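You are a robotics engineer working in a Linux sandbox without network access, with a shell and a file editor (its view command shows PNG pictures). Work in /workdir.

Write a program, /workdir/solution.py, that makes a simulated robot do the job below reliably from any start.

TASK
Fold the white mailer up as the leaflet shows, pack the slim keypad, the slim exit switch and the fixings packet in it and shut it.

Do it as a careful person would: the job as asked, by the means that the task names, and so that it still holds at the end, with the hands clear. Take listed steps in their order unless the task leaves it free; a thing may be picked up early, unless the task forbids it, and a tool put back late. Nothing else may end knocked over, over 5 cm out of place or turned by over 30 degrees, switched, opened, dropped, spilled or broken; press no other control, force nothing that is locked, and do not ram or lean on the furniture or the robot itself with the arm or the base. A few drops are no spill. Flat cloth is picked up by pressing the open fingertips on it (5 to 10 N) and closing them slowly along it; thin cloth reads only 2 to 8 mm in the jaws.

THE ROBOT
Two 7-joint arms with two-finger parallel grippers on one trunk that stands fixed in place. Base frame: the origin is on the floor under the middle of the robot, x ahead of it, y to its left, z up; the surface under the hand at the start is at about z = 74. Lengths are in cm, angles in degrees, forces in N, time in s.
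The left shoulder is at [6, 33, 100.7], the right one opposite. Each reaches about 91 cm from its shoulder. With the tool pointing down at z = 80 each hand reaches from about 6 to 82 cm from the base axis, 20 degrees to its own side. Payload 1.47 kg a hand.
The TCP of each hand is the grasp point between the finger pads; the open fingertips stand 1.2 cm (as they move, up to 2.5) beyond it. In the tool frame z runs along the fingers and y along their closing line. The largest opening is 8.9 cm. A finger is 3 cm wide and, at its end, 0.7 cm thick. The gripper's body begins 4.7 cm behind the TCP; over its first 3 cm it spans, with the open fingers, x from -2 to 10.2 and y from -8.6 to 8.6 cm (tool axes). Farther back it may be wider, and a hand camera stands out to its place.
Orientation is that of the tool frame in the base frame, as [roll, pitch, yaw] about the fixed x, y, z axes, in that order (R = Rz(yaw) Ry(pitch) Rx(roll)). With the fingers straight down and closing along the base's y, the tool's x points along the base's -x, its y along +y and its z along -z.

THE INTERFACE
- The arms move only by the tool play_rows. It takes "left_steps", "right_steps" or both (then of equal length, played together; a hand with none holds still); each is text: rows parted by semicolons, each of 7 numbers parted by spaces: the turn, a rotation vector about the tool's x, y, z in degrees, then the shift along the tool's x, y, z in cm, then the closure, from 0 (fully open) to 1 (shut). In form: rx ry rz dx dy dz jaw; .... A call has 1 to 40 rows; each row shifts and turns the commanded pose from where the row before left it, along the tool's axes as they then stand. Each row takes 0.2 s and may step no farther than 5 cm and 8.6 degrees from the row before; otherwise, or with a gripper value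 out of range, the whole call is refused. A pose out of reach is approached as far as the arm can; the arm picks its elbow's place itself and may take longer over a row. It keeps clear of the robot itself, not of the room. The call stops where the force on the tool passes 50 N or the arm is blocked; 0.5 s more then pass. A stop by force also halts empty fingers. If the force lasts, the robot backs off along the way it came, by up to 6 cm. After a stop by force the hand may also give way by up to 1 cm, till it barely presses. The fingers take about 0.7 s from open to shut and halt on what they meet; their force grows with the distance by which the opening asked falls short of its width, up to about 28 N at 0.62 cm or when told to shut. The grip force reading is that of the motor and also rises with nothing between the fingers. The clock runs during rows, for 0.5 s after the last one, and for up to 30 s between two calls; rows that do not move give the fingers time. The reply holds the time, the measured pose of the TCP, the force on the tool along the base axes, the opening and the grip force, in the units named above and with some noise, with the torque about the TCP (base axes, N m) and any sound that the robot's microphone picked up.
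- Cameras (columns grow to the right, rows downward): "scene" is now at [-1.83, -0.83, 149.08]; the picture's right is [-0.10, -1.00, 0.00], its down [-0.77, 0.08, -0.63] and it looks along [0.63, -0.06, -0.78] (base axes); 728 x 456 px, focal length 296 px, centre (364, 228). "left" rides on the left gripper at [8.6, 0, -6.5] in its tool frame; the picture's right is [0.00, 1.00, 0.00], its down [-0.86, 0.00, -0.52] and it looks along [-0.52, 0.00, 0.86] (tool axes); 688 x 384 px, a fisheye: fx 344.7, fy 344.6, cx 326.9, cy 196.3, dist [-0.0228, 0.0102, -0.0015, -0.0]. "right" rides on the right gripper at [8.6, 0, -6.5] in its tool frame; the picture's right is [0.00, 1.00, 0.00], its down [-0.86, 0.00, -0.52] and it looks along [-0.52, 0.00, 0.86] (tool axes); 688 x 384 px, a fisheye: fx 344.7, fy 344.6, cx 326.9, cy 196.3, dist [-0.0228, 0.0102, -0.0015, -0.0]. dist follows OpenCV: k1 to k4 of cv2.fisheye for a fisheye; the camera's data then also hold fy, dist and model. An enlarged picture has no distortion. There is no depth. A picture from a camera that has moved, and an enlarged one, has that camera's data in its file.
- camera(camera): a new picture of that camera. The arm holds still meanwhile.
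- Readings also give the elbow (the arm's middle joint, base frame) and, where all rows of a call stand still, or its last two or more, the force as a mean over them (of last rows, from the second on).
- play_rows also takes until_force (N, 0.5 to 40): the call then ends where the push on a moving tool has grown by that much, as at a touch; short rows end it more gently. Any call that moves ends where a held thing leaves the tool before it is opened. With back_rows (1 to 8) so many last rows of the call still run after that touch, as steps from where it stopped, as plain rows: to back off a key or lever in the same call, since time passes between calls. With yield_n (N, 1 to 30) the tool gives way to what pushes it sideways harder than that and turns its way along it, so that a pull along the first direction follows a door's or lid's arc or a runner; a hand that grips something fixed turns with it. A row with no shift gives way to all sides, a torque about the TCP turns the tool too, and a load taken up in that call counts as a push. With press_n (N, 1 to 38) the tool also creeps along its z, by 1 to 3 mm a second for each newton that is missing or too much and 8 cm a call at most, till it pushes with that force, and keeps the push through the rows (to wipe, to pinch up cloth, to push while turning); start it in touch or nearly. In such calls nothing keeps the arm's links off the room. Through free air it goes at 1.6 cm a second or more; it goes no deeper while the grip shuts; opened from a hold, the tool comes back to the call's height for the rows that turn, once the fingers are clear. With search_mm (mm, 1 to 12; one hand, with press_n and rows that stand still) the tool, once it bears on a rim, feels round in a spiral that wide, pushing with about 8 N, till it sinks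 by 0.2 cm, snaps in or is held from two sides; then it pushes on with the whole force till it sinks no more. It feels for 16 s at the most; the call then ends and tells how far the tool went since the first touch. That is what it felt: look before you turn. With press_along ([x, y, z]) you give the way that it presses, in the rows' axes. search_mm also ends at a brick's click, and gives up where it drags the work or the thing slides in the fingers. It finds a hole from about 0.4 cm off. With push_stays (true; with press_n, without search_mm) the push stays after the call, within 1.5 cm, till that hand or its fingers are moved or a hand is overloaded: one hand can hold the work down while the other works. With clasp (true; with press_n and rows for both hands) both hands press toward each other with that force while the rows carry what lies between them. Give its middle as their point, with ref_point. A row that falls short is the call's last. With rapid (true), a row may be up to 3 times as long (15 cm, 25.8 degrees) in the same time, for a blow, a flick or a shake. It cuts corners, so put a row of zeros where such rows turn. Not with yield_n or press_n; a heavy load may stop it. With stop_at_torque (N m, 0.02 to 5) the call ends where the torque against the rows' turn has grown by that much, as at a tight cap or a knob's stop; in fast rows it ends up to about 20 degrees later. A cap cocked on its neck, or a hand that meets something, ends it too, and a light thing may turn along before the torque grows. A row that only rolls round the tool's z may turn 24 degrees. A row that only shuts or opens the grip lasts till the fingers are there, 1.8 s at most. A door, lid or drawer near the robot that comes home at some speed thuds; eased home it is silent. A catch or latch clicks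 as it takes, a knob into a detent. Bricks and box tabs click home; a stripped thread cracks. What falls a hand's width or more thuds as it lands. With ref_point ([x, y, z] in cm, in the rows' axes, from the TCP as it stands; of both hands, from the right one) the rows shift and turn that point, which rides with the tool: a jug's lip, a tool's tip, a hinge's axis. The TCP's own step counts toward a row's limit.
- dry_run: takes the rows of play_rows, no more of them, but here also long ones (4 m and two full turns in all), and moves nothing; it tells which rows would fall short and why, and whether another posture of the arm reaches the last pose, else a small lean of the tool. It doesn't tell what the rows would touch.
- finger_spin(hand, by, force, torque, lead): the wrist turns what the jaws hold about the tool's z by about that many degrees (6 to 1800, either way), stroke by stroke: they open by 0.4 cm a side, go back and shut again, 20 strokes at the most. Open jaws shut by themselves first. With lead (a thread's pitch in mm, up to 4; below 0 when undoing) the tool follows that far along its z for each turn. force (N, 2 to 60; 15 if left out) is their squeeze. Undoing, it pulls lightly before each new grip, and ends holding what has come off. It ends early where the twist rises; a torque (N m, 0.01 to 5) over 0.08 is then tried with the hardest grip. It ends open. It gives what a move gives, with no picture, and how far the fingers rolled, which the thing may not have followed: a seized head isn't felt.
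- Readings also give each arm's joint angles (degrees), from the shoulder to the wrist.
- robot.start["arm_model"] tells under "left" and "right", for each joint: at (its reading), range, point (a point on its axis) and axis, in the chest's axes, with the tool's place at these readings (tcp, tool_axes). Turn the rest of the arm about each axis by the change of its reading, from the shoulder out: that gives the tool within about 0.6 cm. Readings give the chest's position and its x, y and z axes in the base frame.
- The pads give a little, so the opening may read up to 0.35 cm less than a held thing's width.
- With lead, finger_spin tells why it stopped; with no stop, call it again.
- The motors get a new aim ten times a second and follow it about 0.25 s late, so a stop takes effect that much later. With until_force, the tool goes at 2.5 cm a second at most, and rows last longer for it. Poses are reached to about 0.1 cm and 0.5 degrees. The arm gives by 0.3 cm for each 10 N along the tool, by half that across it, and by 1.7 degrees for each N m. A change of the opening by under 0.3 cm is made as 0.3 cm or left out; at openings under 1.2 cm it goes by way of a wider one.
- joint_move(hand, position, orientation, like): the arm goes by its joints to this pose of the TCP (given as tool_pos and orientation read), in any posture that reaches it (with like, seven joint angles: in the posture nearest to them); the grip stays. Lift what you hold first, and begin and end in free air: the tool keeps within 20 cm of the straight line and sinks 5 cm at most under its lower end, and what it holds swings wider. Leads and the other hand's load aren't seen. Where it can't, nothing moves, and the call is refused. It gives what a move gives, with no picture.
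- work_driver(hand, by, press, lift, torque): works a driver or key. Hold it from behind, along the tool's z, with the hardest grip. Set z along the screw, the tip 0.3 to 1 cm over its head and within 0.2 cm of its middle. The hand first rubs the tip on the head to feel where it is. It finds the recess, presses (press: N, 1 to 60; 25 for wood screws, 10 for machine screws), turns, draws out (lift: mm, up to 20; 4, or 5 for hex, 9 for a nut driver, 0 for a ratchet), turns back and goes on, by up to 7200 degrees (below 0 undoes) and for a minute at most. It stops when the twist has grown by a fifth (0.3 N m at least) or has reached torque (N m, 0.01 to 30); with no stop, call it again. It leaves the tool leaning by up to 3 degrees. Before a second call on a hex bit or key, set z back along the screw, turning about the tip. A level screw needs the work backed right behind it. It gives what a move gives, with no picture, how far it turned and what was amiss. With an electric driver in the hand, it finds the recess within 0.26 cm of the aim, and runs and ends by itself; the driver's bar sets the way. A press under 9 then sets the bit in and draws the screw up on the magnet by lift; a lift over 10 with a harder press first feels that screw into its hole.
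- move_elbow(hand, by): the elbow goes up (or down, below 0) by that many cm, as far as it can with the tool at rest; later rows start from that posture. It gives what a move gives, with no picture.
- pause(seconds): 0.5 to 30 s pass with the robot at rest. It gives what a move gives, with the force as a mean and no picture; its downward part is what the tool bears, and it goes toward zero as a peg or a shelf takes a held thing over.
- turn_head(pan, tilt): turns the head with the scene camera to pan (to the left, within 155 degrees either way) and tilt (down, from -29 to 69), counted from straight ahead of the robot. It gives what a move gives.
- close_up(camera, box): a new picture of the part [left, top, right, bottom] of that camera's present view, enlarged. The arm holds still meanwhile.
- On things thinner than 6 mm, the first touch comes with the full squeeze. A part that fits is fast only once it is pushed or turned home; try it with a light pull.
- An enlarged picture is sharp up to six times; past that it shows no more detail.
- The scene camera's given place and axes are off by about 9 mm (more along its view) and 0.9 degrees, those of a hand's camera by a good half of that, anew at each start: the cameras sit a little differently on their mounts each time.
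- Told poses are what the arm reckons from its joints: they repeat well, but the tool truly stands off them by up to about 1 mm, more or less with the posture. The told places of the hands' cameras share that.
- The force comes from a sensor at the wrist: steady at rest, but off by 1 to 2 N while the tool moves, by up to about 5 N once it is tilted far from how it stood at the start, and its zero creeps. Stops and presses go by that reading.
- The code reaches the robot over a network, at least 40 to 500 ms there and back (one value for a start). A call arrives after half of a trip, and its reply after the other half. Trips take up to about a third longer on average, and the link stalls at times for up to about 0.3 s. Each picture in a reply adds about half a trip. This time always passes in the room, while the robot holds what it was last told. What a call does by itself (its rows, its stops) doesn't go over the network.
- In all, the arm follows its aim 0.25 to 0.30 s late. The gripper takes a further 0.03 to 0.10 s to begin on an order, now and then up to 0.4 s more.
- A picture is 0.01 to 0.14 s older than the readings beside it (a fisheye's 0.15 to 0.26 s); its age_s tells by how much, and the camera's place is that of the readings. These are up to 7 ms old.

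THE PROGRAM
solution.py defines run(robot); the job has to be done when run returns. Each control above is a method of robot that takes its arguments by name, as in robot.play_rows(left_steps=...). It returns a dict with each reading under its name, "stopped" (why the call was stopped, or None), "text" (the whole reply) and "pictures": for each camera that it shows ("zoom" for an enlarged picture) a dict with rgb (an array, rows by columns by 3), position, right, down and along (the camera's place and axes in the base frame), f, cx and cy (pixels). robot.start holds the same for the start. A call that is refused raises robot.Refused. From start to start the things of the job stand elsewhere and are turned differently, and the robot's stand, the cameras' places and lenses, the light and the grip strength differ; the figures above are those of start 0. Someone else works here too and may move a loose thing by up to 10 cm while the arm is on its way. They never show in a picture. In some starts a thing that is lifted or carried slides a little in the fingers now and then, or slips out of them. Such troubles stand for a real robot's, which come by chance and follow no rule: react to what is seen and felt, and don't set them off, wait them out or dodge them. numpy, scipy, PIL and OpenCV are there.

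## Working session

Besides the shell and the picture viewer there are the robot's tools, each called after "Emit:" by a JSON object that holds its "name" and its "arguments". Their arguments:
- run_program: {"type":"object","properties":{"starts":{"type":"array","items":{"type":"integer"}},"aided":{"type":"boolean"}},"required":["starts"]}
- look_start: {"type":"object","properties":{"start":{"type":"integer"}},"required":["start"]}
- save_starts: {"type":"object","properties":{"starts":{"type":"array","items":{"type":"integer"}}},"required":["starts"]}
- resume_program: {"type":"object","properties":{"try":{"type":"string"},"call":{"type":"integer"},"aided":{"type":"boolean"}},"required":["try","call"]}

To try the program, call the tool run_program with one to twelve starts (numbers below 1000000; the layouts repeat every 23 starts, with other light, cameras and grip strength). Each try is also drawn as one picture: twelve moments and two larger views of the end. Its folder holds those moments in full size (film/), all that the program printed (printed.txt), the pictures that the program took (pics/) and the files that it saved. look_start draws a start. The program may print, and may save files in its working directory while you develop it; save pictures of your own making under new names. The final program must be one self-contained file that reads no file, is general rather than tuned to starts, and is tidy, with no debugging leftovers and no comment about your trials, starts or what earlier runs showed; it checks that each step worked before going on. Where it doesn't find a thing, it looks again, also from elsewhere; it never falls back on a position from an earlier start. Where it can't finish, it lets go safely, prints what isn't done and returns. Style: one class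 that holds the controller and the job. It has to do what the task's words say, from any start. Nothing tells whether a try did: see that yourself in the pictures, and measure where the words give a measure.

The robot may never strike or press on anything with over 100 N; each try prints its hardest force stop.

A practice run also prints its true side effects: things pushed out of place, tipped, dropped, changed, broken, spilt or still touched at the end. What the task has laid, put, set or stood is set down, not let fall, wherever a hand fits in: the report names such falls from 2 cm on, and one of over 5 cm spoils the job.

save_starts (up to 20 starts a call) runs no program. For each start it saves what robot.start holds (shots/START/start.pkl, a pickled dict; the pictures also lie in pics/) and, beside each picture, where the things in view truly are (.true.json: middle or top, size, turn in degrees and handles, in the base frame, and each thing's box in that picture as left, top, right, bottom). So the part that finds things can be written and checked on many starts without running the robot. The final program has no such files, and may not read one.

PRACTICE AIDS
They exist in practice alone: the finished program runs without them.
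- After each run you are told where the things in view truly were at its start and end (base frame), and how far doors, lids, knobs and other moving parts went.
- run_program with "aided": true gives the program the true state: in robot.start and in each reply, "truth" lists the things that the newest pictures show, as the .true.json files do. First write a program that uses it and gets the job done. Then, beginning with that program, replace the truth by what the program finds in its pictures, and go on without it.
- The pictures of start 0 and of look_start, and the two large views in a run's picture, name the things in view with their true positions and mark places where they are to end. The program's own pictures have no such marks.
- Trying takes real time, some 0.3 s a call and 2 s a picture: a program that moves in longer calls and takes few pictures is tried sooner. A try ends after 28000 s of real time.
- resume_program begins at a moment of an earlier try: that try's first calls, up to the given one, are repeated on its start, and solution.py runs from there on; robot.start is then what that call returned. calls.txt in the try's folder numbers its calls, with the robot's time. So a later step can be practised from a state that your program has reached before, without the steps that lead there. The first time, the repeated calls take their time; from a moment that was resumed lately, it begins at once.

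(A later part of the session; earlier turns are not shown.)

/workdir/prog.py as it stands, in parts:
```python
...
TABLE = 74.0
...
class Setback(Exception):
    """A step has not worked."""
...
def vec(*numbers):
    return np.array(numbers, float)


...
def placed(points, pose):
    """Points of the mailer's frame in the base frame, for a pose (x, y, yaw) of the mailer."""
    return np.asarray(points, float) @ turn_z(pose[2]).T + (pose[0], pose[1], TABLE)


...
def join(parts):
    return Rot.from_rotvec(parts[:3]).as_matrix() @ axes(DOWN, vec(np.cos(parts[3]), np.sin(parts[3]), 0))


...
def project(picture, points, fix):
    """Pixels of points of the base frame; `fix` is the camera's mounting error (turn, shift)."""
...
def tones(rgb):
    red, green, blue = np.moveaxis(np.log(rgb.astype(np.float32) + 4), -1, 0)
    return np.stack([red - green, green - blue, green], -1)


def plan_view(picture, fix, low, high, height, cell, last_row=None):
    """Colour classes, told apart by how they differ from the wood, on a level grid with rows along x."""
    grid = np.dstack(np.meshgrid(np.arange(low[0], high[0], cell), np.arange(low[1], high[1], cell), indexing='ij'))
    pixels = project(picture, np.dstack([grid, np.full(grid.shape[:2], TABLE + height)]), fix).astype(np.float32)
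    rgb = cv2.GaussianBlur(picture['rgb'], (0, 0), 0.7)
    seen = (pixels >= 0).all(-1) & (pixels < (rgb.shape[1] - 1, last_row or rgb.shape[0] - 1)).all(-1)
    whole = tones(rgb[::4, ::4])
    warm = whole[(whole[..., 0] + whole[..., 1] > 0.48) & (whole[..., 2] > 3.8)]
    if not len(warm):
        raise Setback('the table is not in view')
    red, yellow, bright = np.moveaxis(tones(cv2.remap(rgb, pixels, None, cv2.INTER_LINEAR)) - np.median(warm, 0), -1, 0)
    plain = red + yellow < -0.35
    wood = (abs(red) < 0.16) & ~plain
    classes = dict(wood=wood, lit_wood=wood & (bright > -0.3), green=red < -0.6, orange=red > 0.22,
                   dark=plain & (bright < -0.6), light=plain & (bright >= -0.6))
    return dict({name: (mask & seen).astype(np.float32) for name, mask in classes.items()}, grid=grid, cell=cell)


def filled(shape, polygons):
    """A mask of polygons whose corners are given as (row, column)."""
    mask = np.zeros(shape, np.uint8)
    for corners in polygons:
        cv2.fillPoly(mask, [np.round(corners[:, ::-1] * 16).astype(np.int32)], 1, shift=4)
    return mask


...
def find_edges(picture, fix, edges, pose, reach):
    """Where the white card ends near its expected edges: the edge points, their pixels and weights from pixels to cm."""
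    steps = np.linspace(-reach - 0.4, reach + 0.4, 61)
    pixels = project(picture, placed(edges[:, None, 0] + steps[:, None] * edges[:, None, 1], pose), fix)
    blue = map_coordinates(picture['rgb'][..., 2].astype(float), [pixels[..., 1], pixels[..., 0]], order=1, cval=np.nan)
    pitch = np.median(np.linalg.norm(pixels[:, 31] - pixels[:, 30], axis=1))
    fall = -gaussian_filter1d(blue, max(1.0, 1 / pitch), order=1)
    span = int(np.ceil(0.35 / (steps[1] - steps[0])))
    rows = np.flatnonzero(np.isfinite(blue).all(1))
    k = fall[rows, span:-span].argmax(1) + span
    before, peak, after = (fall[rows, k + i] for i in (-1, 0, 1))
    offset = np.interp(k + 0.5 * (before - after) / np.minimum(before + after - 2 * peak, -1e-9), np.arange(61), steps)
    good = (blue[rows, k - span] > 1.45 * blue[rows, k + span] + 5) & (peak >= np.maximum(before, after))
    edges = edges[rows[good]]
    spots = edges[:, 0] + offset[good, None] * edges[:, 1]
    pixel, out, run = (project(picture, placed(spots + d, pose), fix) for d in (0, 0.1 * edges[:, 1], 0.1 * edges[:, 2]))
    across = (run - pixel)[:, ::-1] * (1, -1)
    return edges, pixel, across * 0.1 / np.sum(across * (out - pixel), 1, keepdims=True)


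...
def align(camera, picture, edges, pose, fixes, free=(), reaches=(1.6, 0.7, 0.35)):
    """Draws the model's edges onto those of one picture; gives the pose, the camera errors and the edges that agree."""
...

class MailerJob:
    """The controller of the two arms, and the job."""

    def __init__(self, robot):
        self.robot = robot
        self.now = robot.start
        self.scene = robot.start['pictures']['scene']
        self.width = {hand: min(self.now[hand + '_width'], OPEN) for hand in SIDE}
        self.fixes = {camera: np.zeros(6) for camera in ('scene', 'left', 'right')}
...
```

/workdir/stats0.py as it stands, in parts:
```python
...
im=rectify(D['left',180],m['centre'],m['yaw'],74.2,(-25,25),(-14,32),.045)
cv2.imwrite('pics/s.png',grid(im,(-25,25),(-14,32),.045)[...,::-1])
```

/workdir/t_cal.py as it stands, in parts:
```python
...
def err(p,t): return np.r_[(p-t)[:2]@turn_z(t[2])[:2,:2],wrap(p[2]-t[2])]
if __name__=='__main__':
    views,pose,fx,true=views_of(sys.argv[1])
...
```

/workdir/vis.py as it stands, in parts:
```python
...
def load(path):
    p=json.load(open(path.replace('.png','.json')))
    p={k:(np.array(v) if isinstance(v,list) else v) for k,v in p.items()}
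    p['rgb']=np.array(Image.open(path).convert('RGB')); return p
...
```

View /workdir/runs/042_start5/film.png

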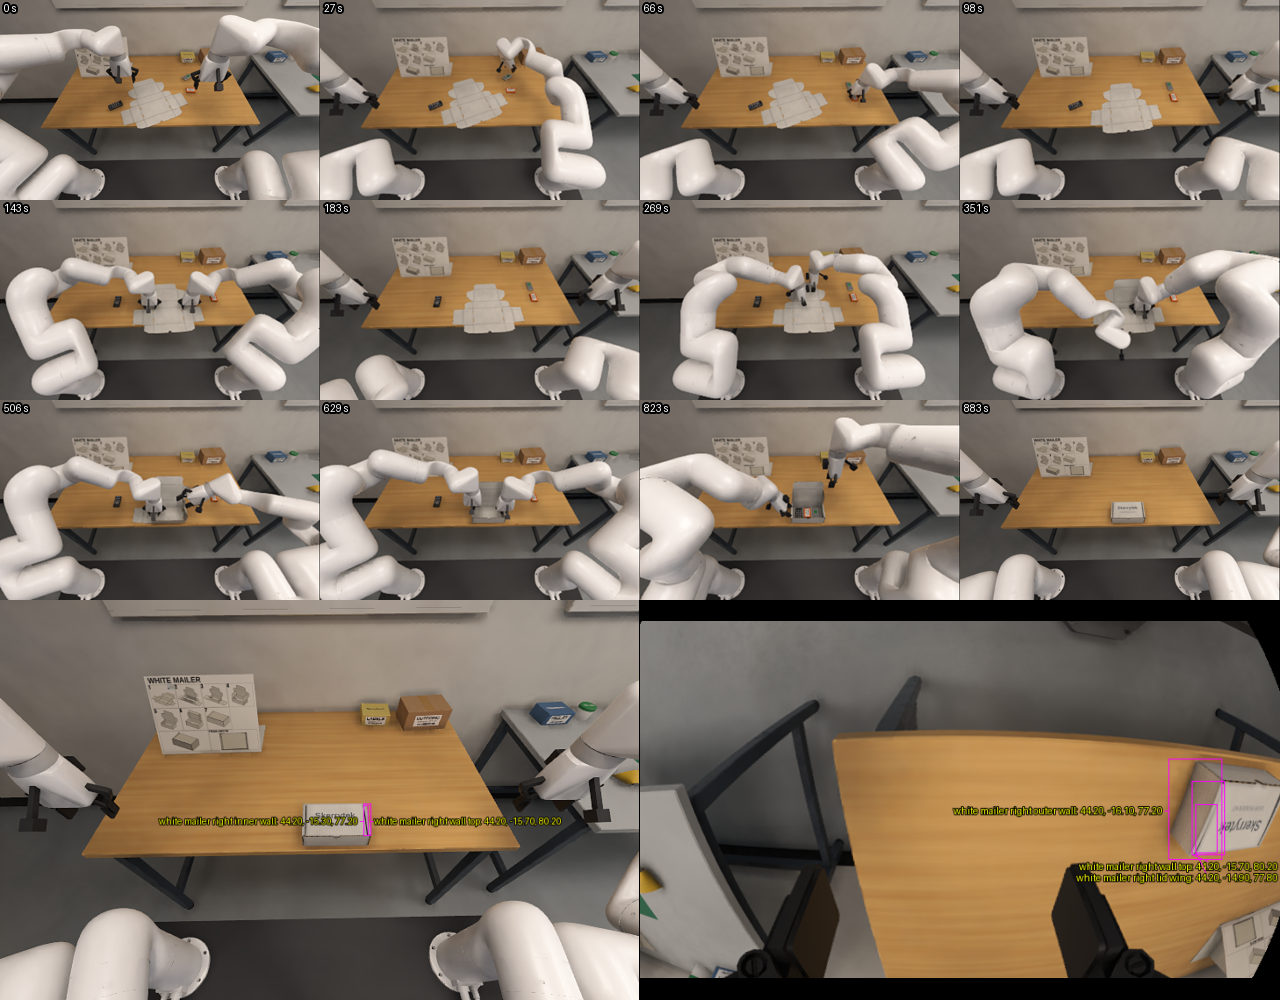

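```bash
cd /workdir; cut -d'|' -f1 runs/042_start9/log.txt | grep -B1 SEE | sed -n '/calibrated/,$p' | grep -v '^--' | sed -E 's/ (L|R)\[.*M / M /; s/ (BW|FW|LBE|LFE|RBE|RFE)=(7|8)[0-9]//g' | cut -c1-130 | head -50
cat > showm.py <<'E'
import pickle,sys,numpy as np,cv2
from prog import *
def draw(p,w=620):
    n,where,pic,true,pose,fixes,edges=p
    im=np.ascontiguousarray(pic['rgb'].copy())
    for ps,col in ((true,(0,255,0)),(pose,(255,0,0))):
        if ps is None: continue
        for x,y in project(pic,placed(edges[:,0],ps),fixes['scene']): cv2.circle(im,(int(round(x)),int(round(y))),1,col,-1)
    cv2.putText(im,'%d %s'%(n,where[:12]),(5,18),0,0.6,(255,255,0),1)
    return cv2.resize(im,(w,int(w*im.shape[0]/im.shape[1])),interpolation=cv2.INTER_AREA)
if __name__=='__main__':
    P=pickle.load(open(f'runs/{sys.argv[1]}/pics.pkl','rb'))
    ims=[draw(p) for p in P if p[0] in map(int,sys.argv[2:])]
    h=max(i.shape[0] for i in ims); ims=[np.pad(i,((0,h-i.shape[0]),(0,0),(0,0))) for i in ims]
    if len(ims)%2: ims.append(ims[0]*0)
    cv2.imwrite('pics/s.png',np.vstack([np.hstack(ims[i:i+2]) for i in range(0,len(ims),2)])[...,::-1])
E
```

```text
   SEE prepare:832 calibrated  err u 0.08 v -0.11 yaw 0.3
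113 t258 aside/transfer:395 M 43.5 -6.9 -88.0  
   SEE prepare/clear_table:544 survey bench [ 43.55  -7.   -90.  ]  err u 0.09 v -0.12 yaw 0.3
115 t261 aside/transfer:395 M 43.5 -6.9 -88.0  
   SEE prepare/slide_blank:594 survey bench [ 43.55  -7.   -90.  ]  err u 0.08 v -0.12 yaw 0.3
125 t298 hold/press:378 M 43.5 -7.0 -87.6  
   SEE raise_back/hold:622 measure  err u 0.09 v -0.10 yaw -0.1
143 t332 hold/press:378 M 43.2 -7.2 -88.0  
   SEE raise_back/hold:622 measure  err u 0.09 v -0.14 yaw -0.1
153 t389 fold_walls/raise_front:673 M 43.1 -7.3 -88.3  
   SEE fold_walls/raise_front:674 measure  err u 0.08 v -0.08 yaw -0.1
157 t397 hold/press:378 M 43.3 -7.2 -88.3 
   SEE raise_front/hold:622 measure  err u 0.14 v -0.18 yaw -0.1
163 t433 fold_walls/raise_front:680 M 43.9 -7.1 -89.4 
   SEE fold_ears/fold_ear:698 measure FAILED err u 0.23 v -0.78 yaw 0.9
169 t455 fold_ears/fold_ear:708 M 43.9 -7.1 -89.0 
   SEE fold_ears/fold_ear:698 measure  err u 0.06 v -0.12 yaw -0.4
178 t482 hold/press:378 M 43.9 -7.1 -89.1 
   SEE fold_ears/hold:622 measure  err u 0.05 v -0.11 yaw -0.2
181 t486 fold_ears:844 M 43.9 -7.1 -89.2 
   SEE fold_ears/fold_ear:698 measure  err u 0.07 v -0.09 yaw -0.1
187 t509 fold_ears/fold_ear:708 M 44.0 -7.1 -89.4 
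   SEE fold_ears/fold_ear:698 measure  err u 0.14 v -0.14 yaw -0.0
193 t529 fold_ears/fold_ear:708 M 44.1 -7.2 -89.0 
   SEE fold_sides/raise_side:721 measure  err u 0.11 v -0.13 yaw -0.1
210 t572 clamp_ears/press:378 M 44.1 -7.3 -88.8 RIW=11 ROW=42 RWT=9 
   SEE fold_sides:852 measure  err u 0.10 v -1.37 yaw -3.9
   SEE fold_sides:853 anchor  err u 0.06 v -1.37 yaw -3.9
228 t615 fold_sides/let_go:776 M 44.7 -7.3 -91.5 RIW=87 RWT=93 
   SEE fold_sides/raise_side:721 measure  err u 0.05 v -1.63 yaw -4.5
241 t651 fold_sides/raise_side:727 M 44.9 -7.2 -92.5 LIW=14 LOW=45 LWT=7 RIW=87 RWT=93 
   SEE fold_sides:858 anchor  err u 0.02 v -1.82 yaw -3.5
255 t690 aside/transfer:395 M 45.0 -6.6 -93.0 RIW=87 
   SEE pack_all:865 measure  err u 0.29 v -2.47 yaw 2.8
266 t711 pack_all/pack:572 M 45.0 -6.6 -93.0 LIW=36 LOW=52 LWT=57 RIW=87 TF=-3 
   SEE pack_all/pack:573 measure  err u 0.29 v -2.46 yaw 2.8
```

```bash
cd /workdir; python3 showm.py 042_start9 164 194 211 229 256 267 && echo ok
```

```text
ok
```

View /workdir/pics/s.png

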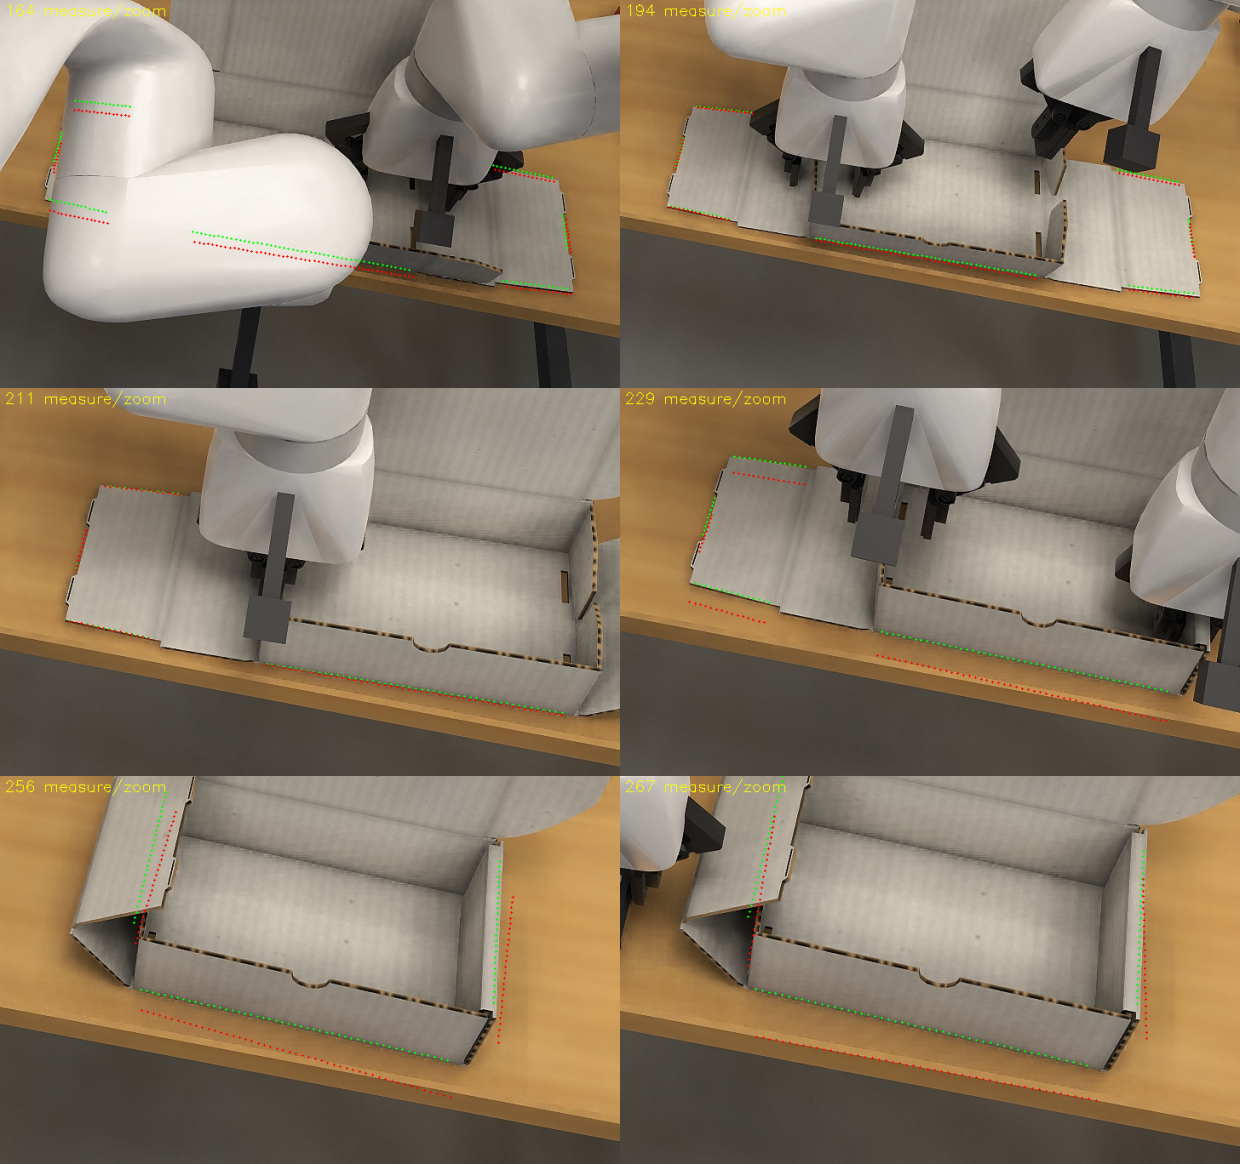

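```bash
cd /workdir; cp prog.py prog_v1.py; python3 - <<'E'
s=open('prog.py').read()
def rep(a,b,cnt=1):
    global s
    assert s.count(a)>=1,a
    s=s.replace(a,b)
def between(a,b,new):
    global s
    i=s.index(a); j=s.index(b,i)
    s=s[:i]+new+s[j:]

between('def plan_view(','def filled(','''def wood_tone(picture):
    whole = tones(picture['rgb'][::4, ::4])
    warm = whole[(whole[..., 0] + whole[..., 1] > 0.48) & (whole[..., 2] > 3.8)]
    if not len(warm):
        raise Setback('the table is not in view')
    return np.median(warm, 0)


def whiteness(picture):
    """An image that is near 0 on wood, lit or shaded, and near 1 on the white card."""
    red, yellow, bright = wood_tone(picture)
    return picture['rgb'] @ vec(-np.exp(-red - yellow), 0, 1) * 1.35 / np.exp(bright)


def colours(picture, fix, points, last_row=None):
    """Colour classes at a table of points of the base frame, told apart by how they differ from the wood."""
    pixels = project(picture, points, fix).astype(np.float32)
    rgb = cv2.GaussianBlur(picture['rgb'], (0, 0), 0.7)
    seen = (pixels >= 0).all(-1) & (pixels < (rgb.shape[1] - 1, last_row or rgb.shape[0] - 1)).all(-1)
    red, yellow, bright = np.moveaxis(tones(cv2.remap(rgb, pixels, None, cv2.INTER_LINEAR)) - wood_tone(picture), -1, 0)
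    plain = red + yellow < -0.35
    wood = (abs(red) < 0.16) & ~plain
    classes = dict(wood=wood, lit_wood=wood & (bright > -0.3), green=red < -0.6, orange=red > 0.22,
                   dark=plain & (bright < -0.6), light=plain & (bright >= -0.6))
    return {name: (mask & seen).astype(np.float32) for name, mask in classes.items()}


def lattice(low, high, cell, height=0.0):
    """A level table of points, with its rows along the first axis."""
    first, second = np.meshgrid(np.arange(low[0], high[0], cell), np.arange(low[1], high[1], cell), indexing='ij')
    return np.dstack([first, second, np.full(first.shape, height)])


def plan_view(picture, fix, low, high, height, cell, last_row=None):
    points = lattice(low, high, cell, TABLE + height)
    return dict(colours(picture, fix, points, last_row), grid=points[..., :2], cell=cell)


''')
rep('''    blue = map_coordinates(picture['rgb'][..., 2].astype(float), [pixels[..., 1], pixels[..., 0]], order=1, cval=np.nan)''',
    '''    white = map_coordinates(whiteness(picture), [pixels[..., 1], pixels[..., 0]], order=1, cval=np.nan)''')
rep("gaussian_filter1d(blue,","gaussian_filter1d(white,")
rep("np.isfinite(blue)","np.isfinite(white)")
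rep("(blue[rows, k - span] > 1.45 * blue[rows, k + span] + 5)","(white[rows, k - span] > 1.3 * white[rows, k + span].clip(0) + 0.2)")
rep('''class MailerJob:''','''def search(picture, fix, edges, pose):
    """The pose, within a wide range around a given one, at which the edges best part the card from its ground."""
    white = cv2.GaussianBlur(whiteness(picture).clip(0, 0.5), (0, 0), 1.5)
    shifts, best = lattice((-13, -13), (13, 13), 0.5).reshape(-1, 1, 3), (-np.inf, None)
    for turn in range(-36, 37, 3):
        inner, outer = (cv2.remap(white, project(picture, placed(edges[::2, 0] + gap * edges[::2, 1], pose + (0, 0, turn)) + shifts, fix)
                                  .astype(np.float32), None, cv2.INTER_LINEAR) for gap in (-0.6, 0.6))
        score = (inner - outer).mean(1)
        if score.max() > best[0]:
            best = score.max(), pose + shifts[score.argmax(), 0] + (0, 0, turn)
    return best[1]


class MailerJob:''')
open('prog.py','w').write(s)
E
cat > t_meas.py <<'E'
import pickle,sys,glob,numpy as np
from prog import *
from t_cal import err
rng=np.random.default_rng(0)
for run in sys.argv[1:]:
    P=pickle.load(open(f'runs/{run}/pics.pkl','rb'))
    out=[]
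    for n,where,pic,true,pose,fixes,edges in P:
        if not where.startswith('measure') or true is None: continue
        es=[]
        for k in range(4):
            p0=true+rng.uniform(-1,1,3)*(1,1,3)*(k>0)
            p,_,(e,*_)=align('scene',pic,edges,p0,fixes)
            point, rn = e[:, 0], e[:, 2]
            grip = np.c_[rn[:, 1], -rn[:, 0], -np.sum(rn[:, :2] * point[:, :2], 1) / 10]
            es.append((err(p,true),len(e),np.linalg.eigvalsh(grip.T@grip)[0]))
        sp=max(np.abs((e[0]-es[0][0])*(1,1,.2)).max() for e in es if e[2]>=4) if any(e[2]>=4 for e in es) else -1
        out.append('%d:%s n%d/%d e%.0f s%.2f'%(n,np.round(es[0][0],2),es[0][1],len(edges),es[0][2],sp))
    print(run); print('\n'.join('  '.join(out[i:i+3]) for i in range(0,len(out),3)))
E
python3 t_meas.py 042_start9 042_start5 042_start23
```

```text
042_start9
126:[ 0.09 -0.1  -0.14] n200/256 e72 s0.00  144:[ 0.09 -0.14 -0.1 ] n122/142 e32 s0.00  154:[ 0.08 -0.08 -0.07] n127/142 e39 s0.00
158:[ 0.14 -0.18 -0.13] n120/142 e38 s0.00  164:[ 0.06 -0.1  -0.32] n58/130 e7 s0.00  170:[ 0.06 -0.13 -0.39] n126/130 e20 s0.00
179:[ 0.05 -0.12 -0.2 ] n125/130 e20 s0.00  182:[ 0.07 -0.1  -0.14] n129/130 e20 s0.00  188:[ 0.14 -0.15 -0.02] n117/130 e20 s0.00
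194:[ 0.11 -0.14 -0.12] n129/130 e20 s0.00  211:[ 0.15 -0.07 -0.13] n90/90 e10 s0.00  229:[ 0.12 -0.11 -0.08] n90/90 e10 s0.00
256:[ 0.18 -0.1  -0.15] n77/104 e18 s0.00  267:[ 0.18 -0.09 -0.16] n77/104 e18 s0.00
042_start5
115:[ 0.01  0.03 -0.21] n200/256 e70 s0.00  133:[ 0.06  0.03 -0.12] n122/142 e33 s0.00  143:[ 0.    0.04 -0.15] n127/142 e39 s0.00
147:[-0.02 -0.02 -0.04] n122/142 e37 s0.00  153:[-0.02  0.1  -0.44] n58/130 e7 s0.00  159:[ 0.03  0.07 -0.66] n129/130 e20 s0.00
168:[ 0.02  0.08 -0.21] n127/130 e20 s0.00  171:[ 0.03 -0.01 -0.15] n128/130 e20 s0.00  177:[ 0.06  0.03 -0.18] n119/130 e20 s0.00
183:[ 0.   -0.01 -0.51] n128/130 e20 s0.00  200:[ 0.06  0.05 -0.2 ] n90/90 e10 s0.00  217:[ 0.08  0.06 -0.06] n90/90 e10 s0.00
243:[0.02 0.05 0.05] n104/104 e20 s0.00  254:[ 0.02  0.04 -0.06] n104/104 e20 s0.00  270:[ 0.02  0.05 -0.06] n104/104 e20 s0.00
288:[ 0.01  0.05 -0.08] n104/104 e20 s0.00  295:[0.01 0.05 0.05] n104/104 e20 s0.00  300:[-0.02  0.05 -0.11] n97/104 e19 s0.00
309:[-0.    0.01 -0.4 ] n85/104 e18 s0.00  324:[0.11 0.04 0.19] n55/104 e6 s0.00
042_start23
90:[ 0.17  0.01 -0.3 ] n200/256 e70 s0.00  108:[ 0.17 -0.01 -0.18] n118/142 e29 s0.00  118:[ 0.12  0.02 -0.11] n117/142 e29 s0.00
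122:[ 0.18 -0.   -0.13] n114/142 e29 s0.00  128:[ 0.09 -0.04 -0.19] n65/130 e10 s0.00  134:[ 0.23 -0.03  0.  ] n127/130 e20 s0.00
143:[ 0.22 -0.01 -0.19] n127/130 e20 s0.00  146:[ 0.23  0.   -0.25] n128/130 e20 s0.00  152:[ 0.16  0.03 -0.32] n120/130 e20 s0.00
158:[ 0.18 -0.01  0.1 ] n128/130 e20 s0.00  175:[ 0.27 -0.02 -0.05] n90/90 e10 s0.00  192:[ 0.25  0.04 -0.24] n90/90 e10 s0.00
218:[ 0.17  0.01 -0.48] n104/104 e20 s0.00  229:[ 0.17  0.02 -0.32] n104/104 e20 s0.00  245:[ 0.17  0.01 -0.34] n104/104 e20 s0.00
263:[ 0.17  0.02 -0.32] n104/104 e20 s0.00
```

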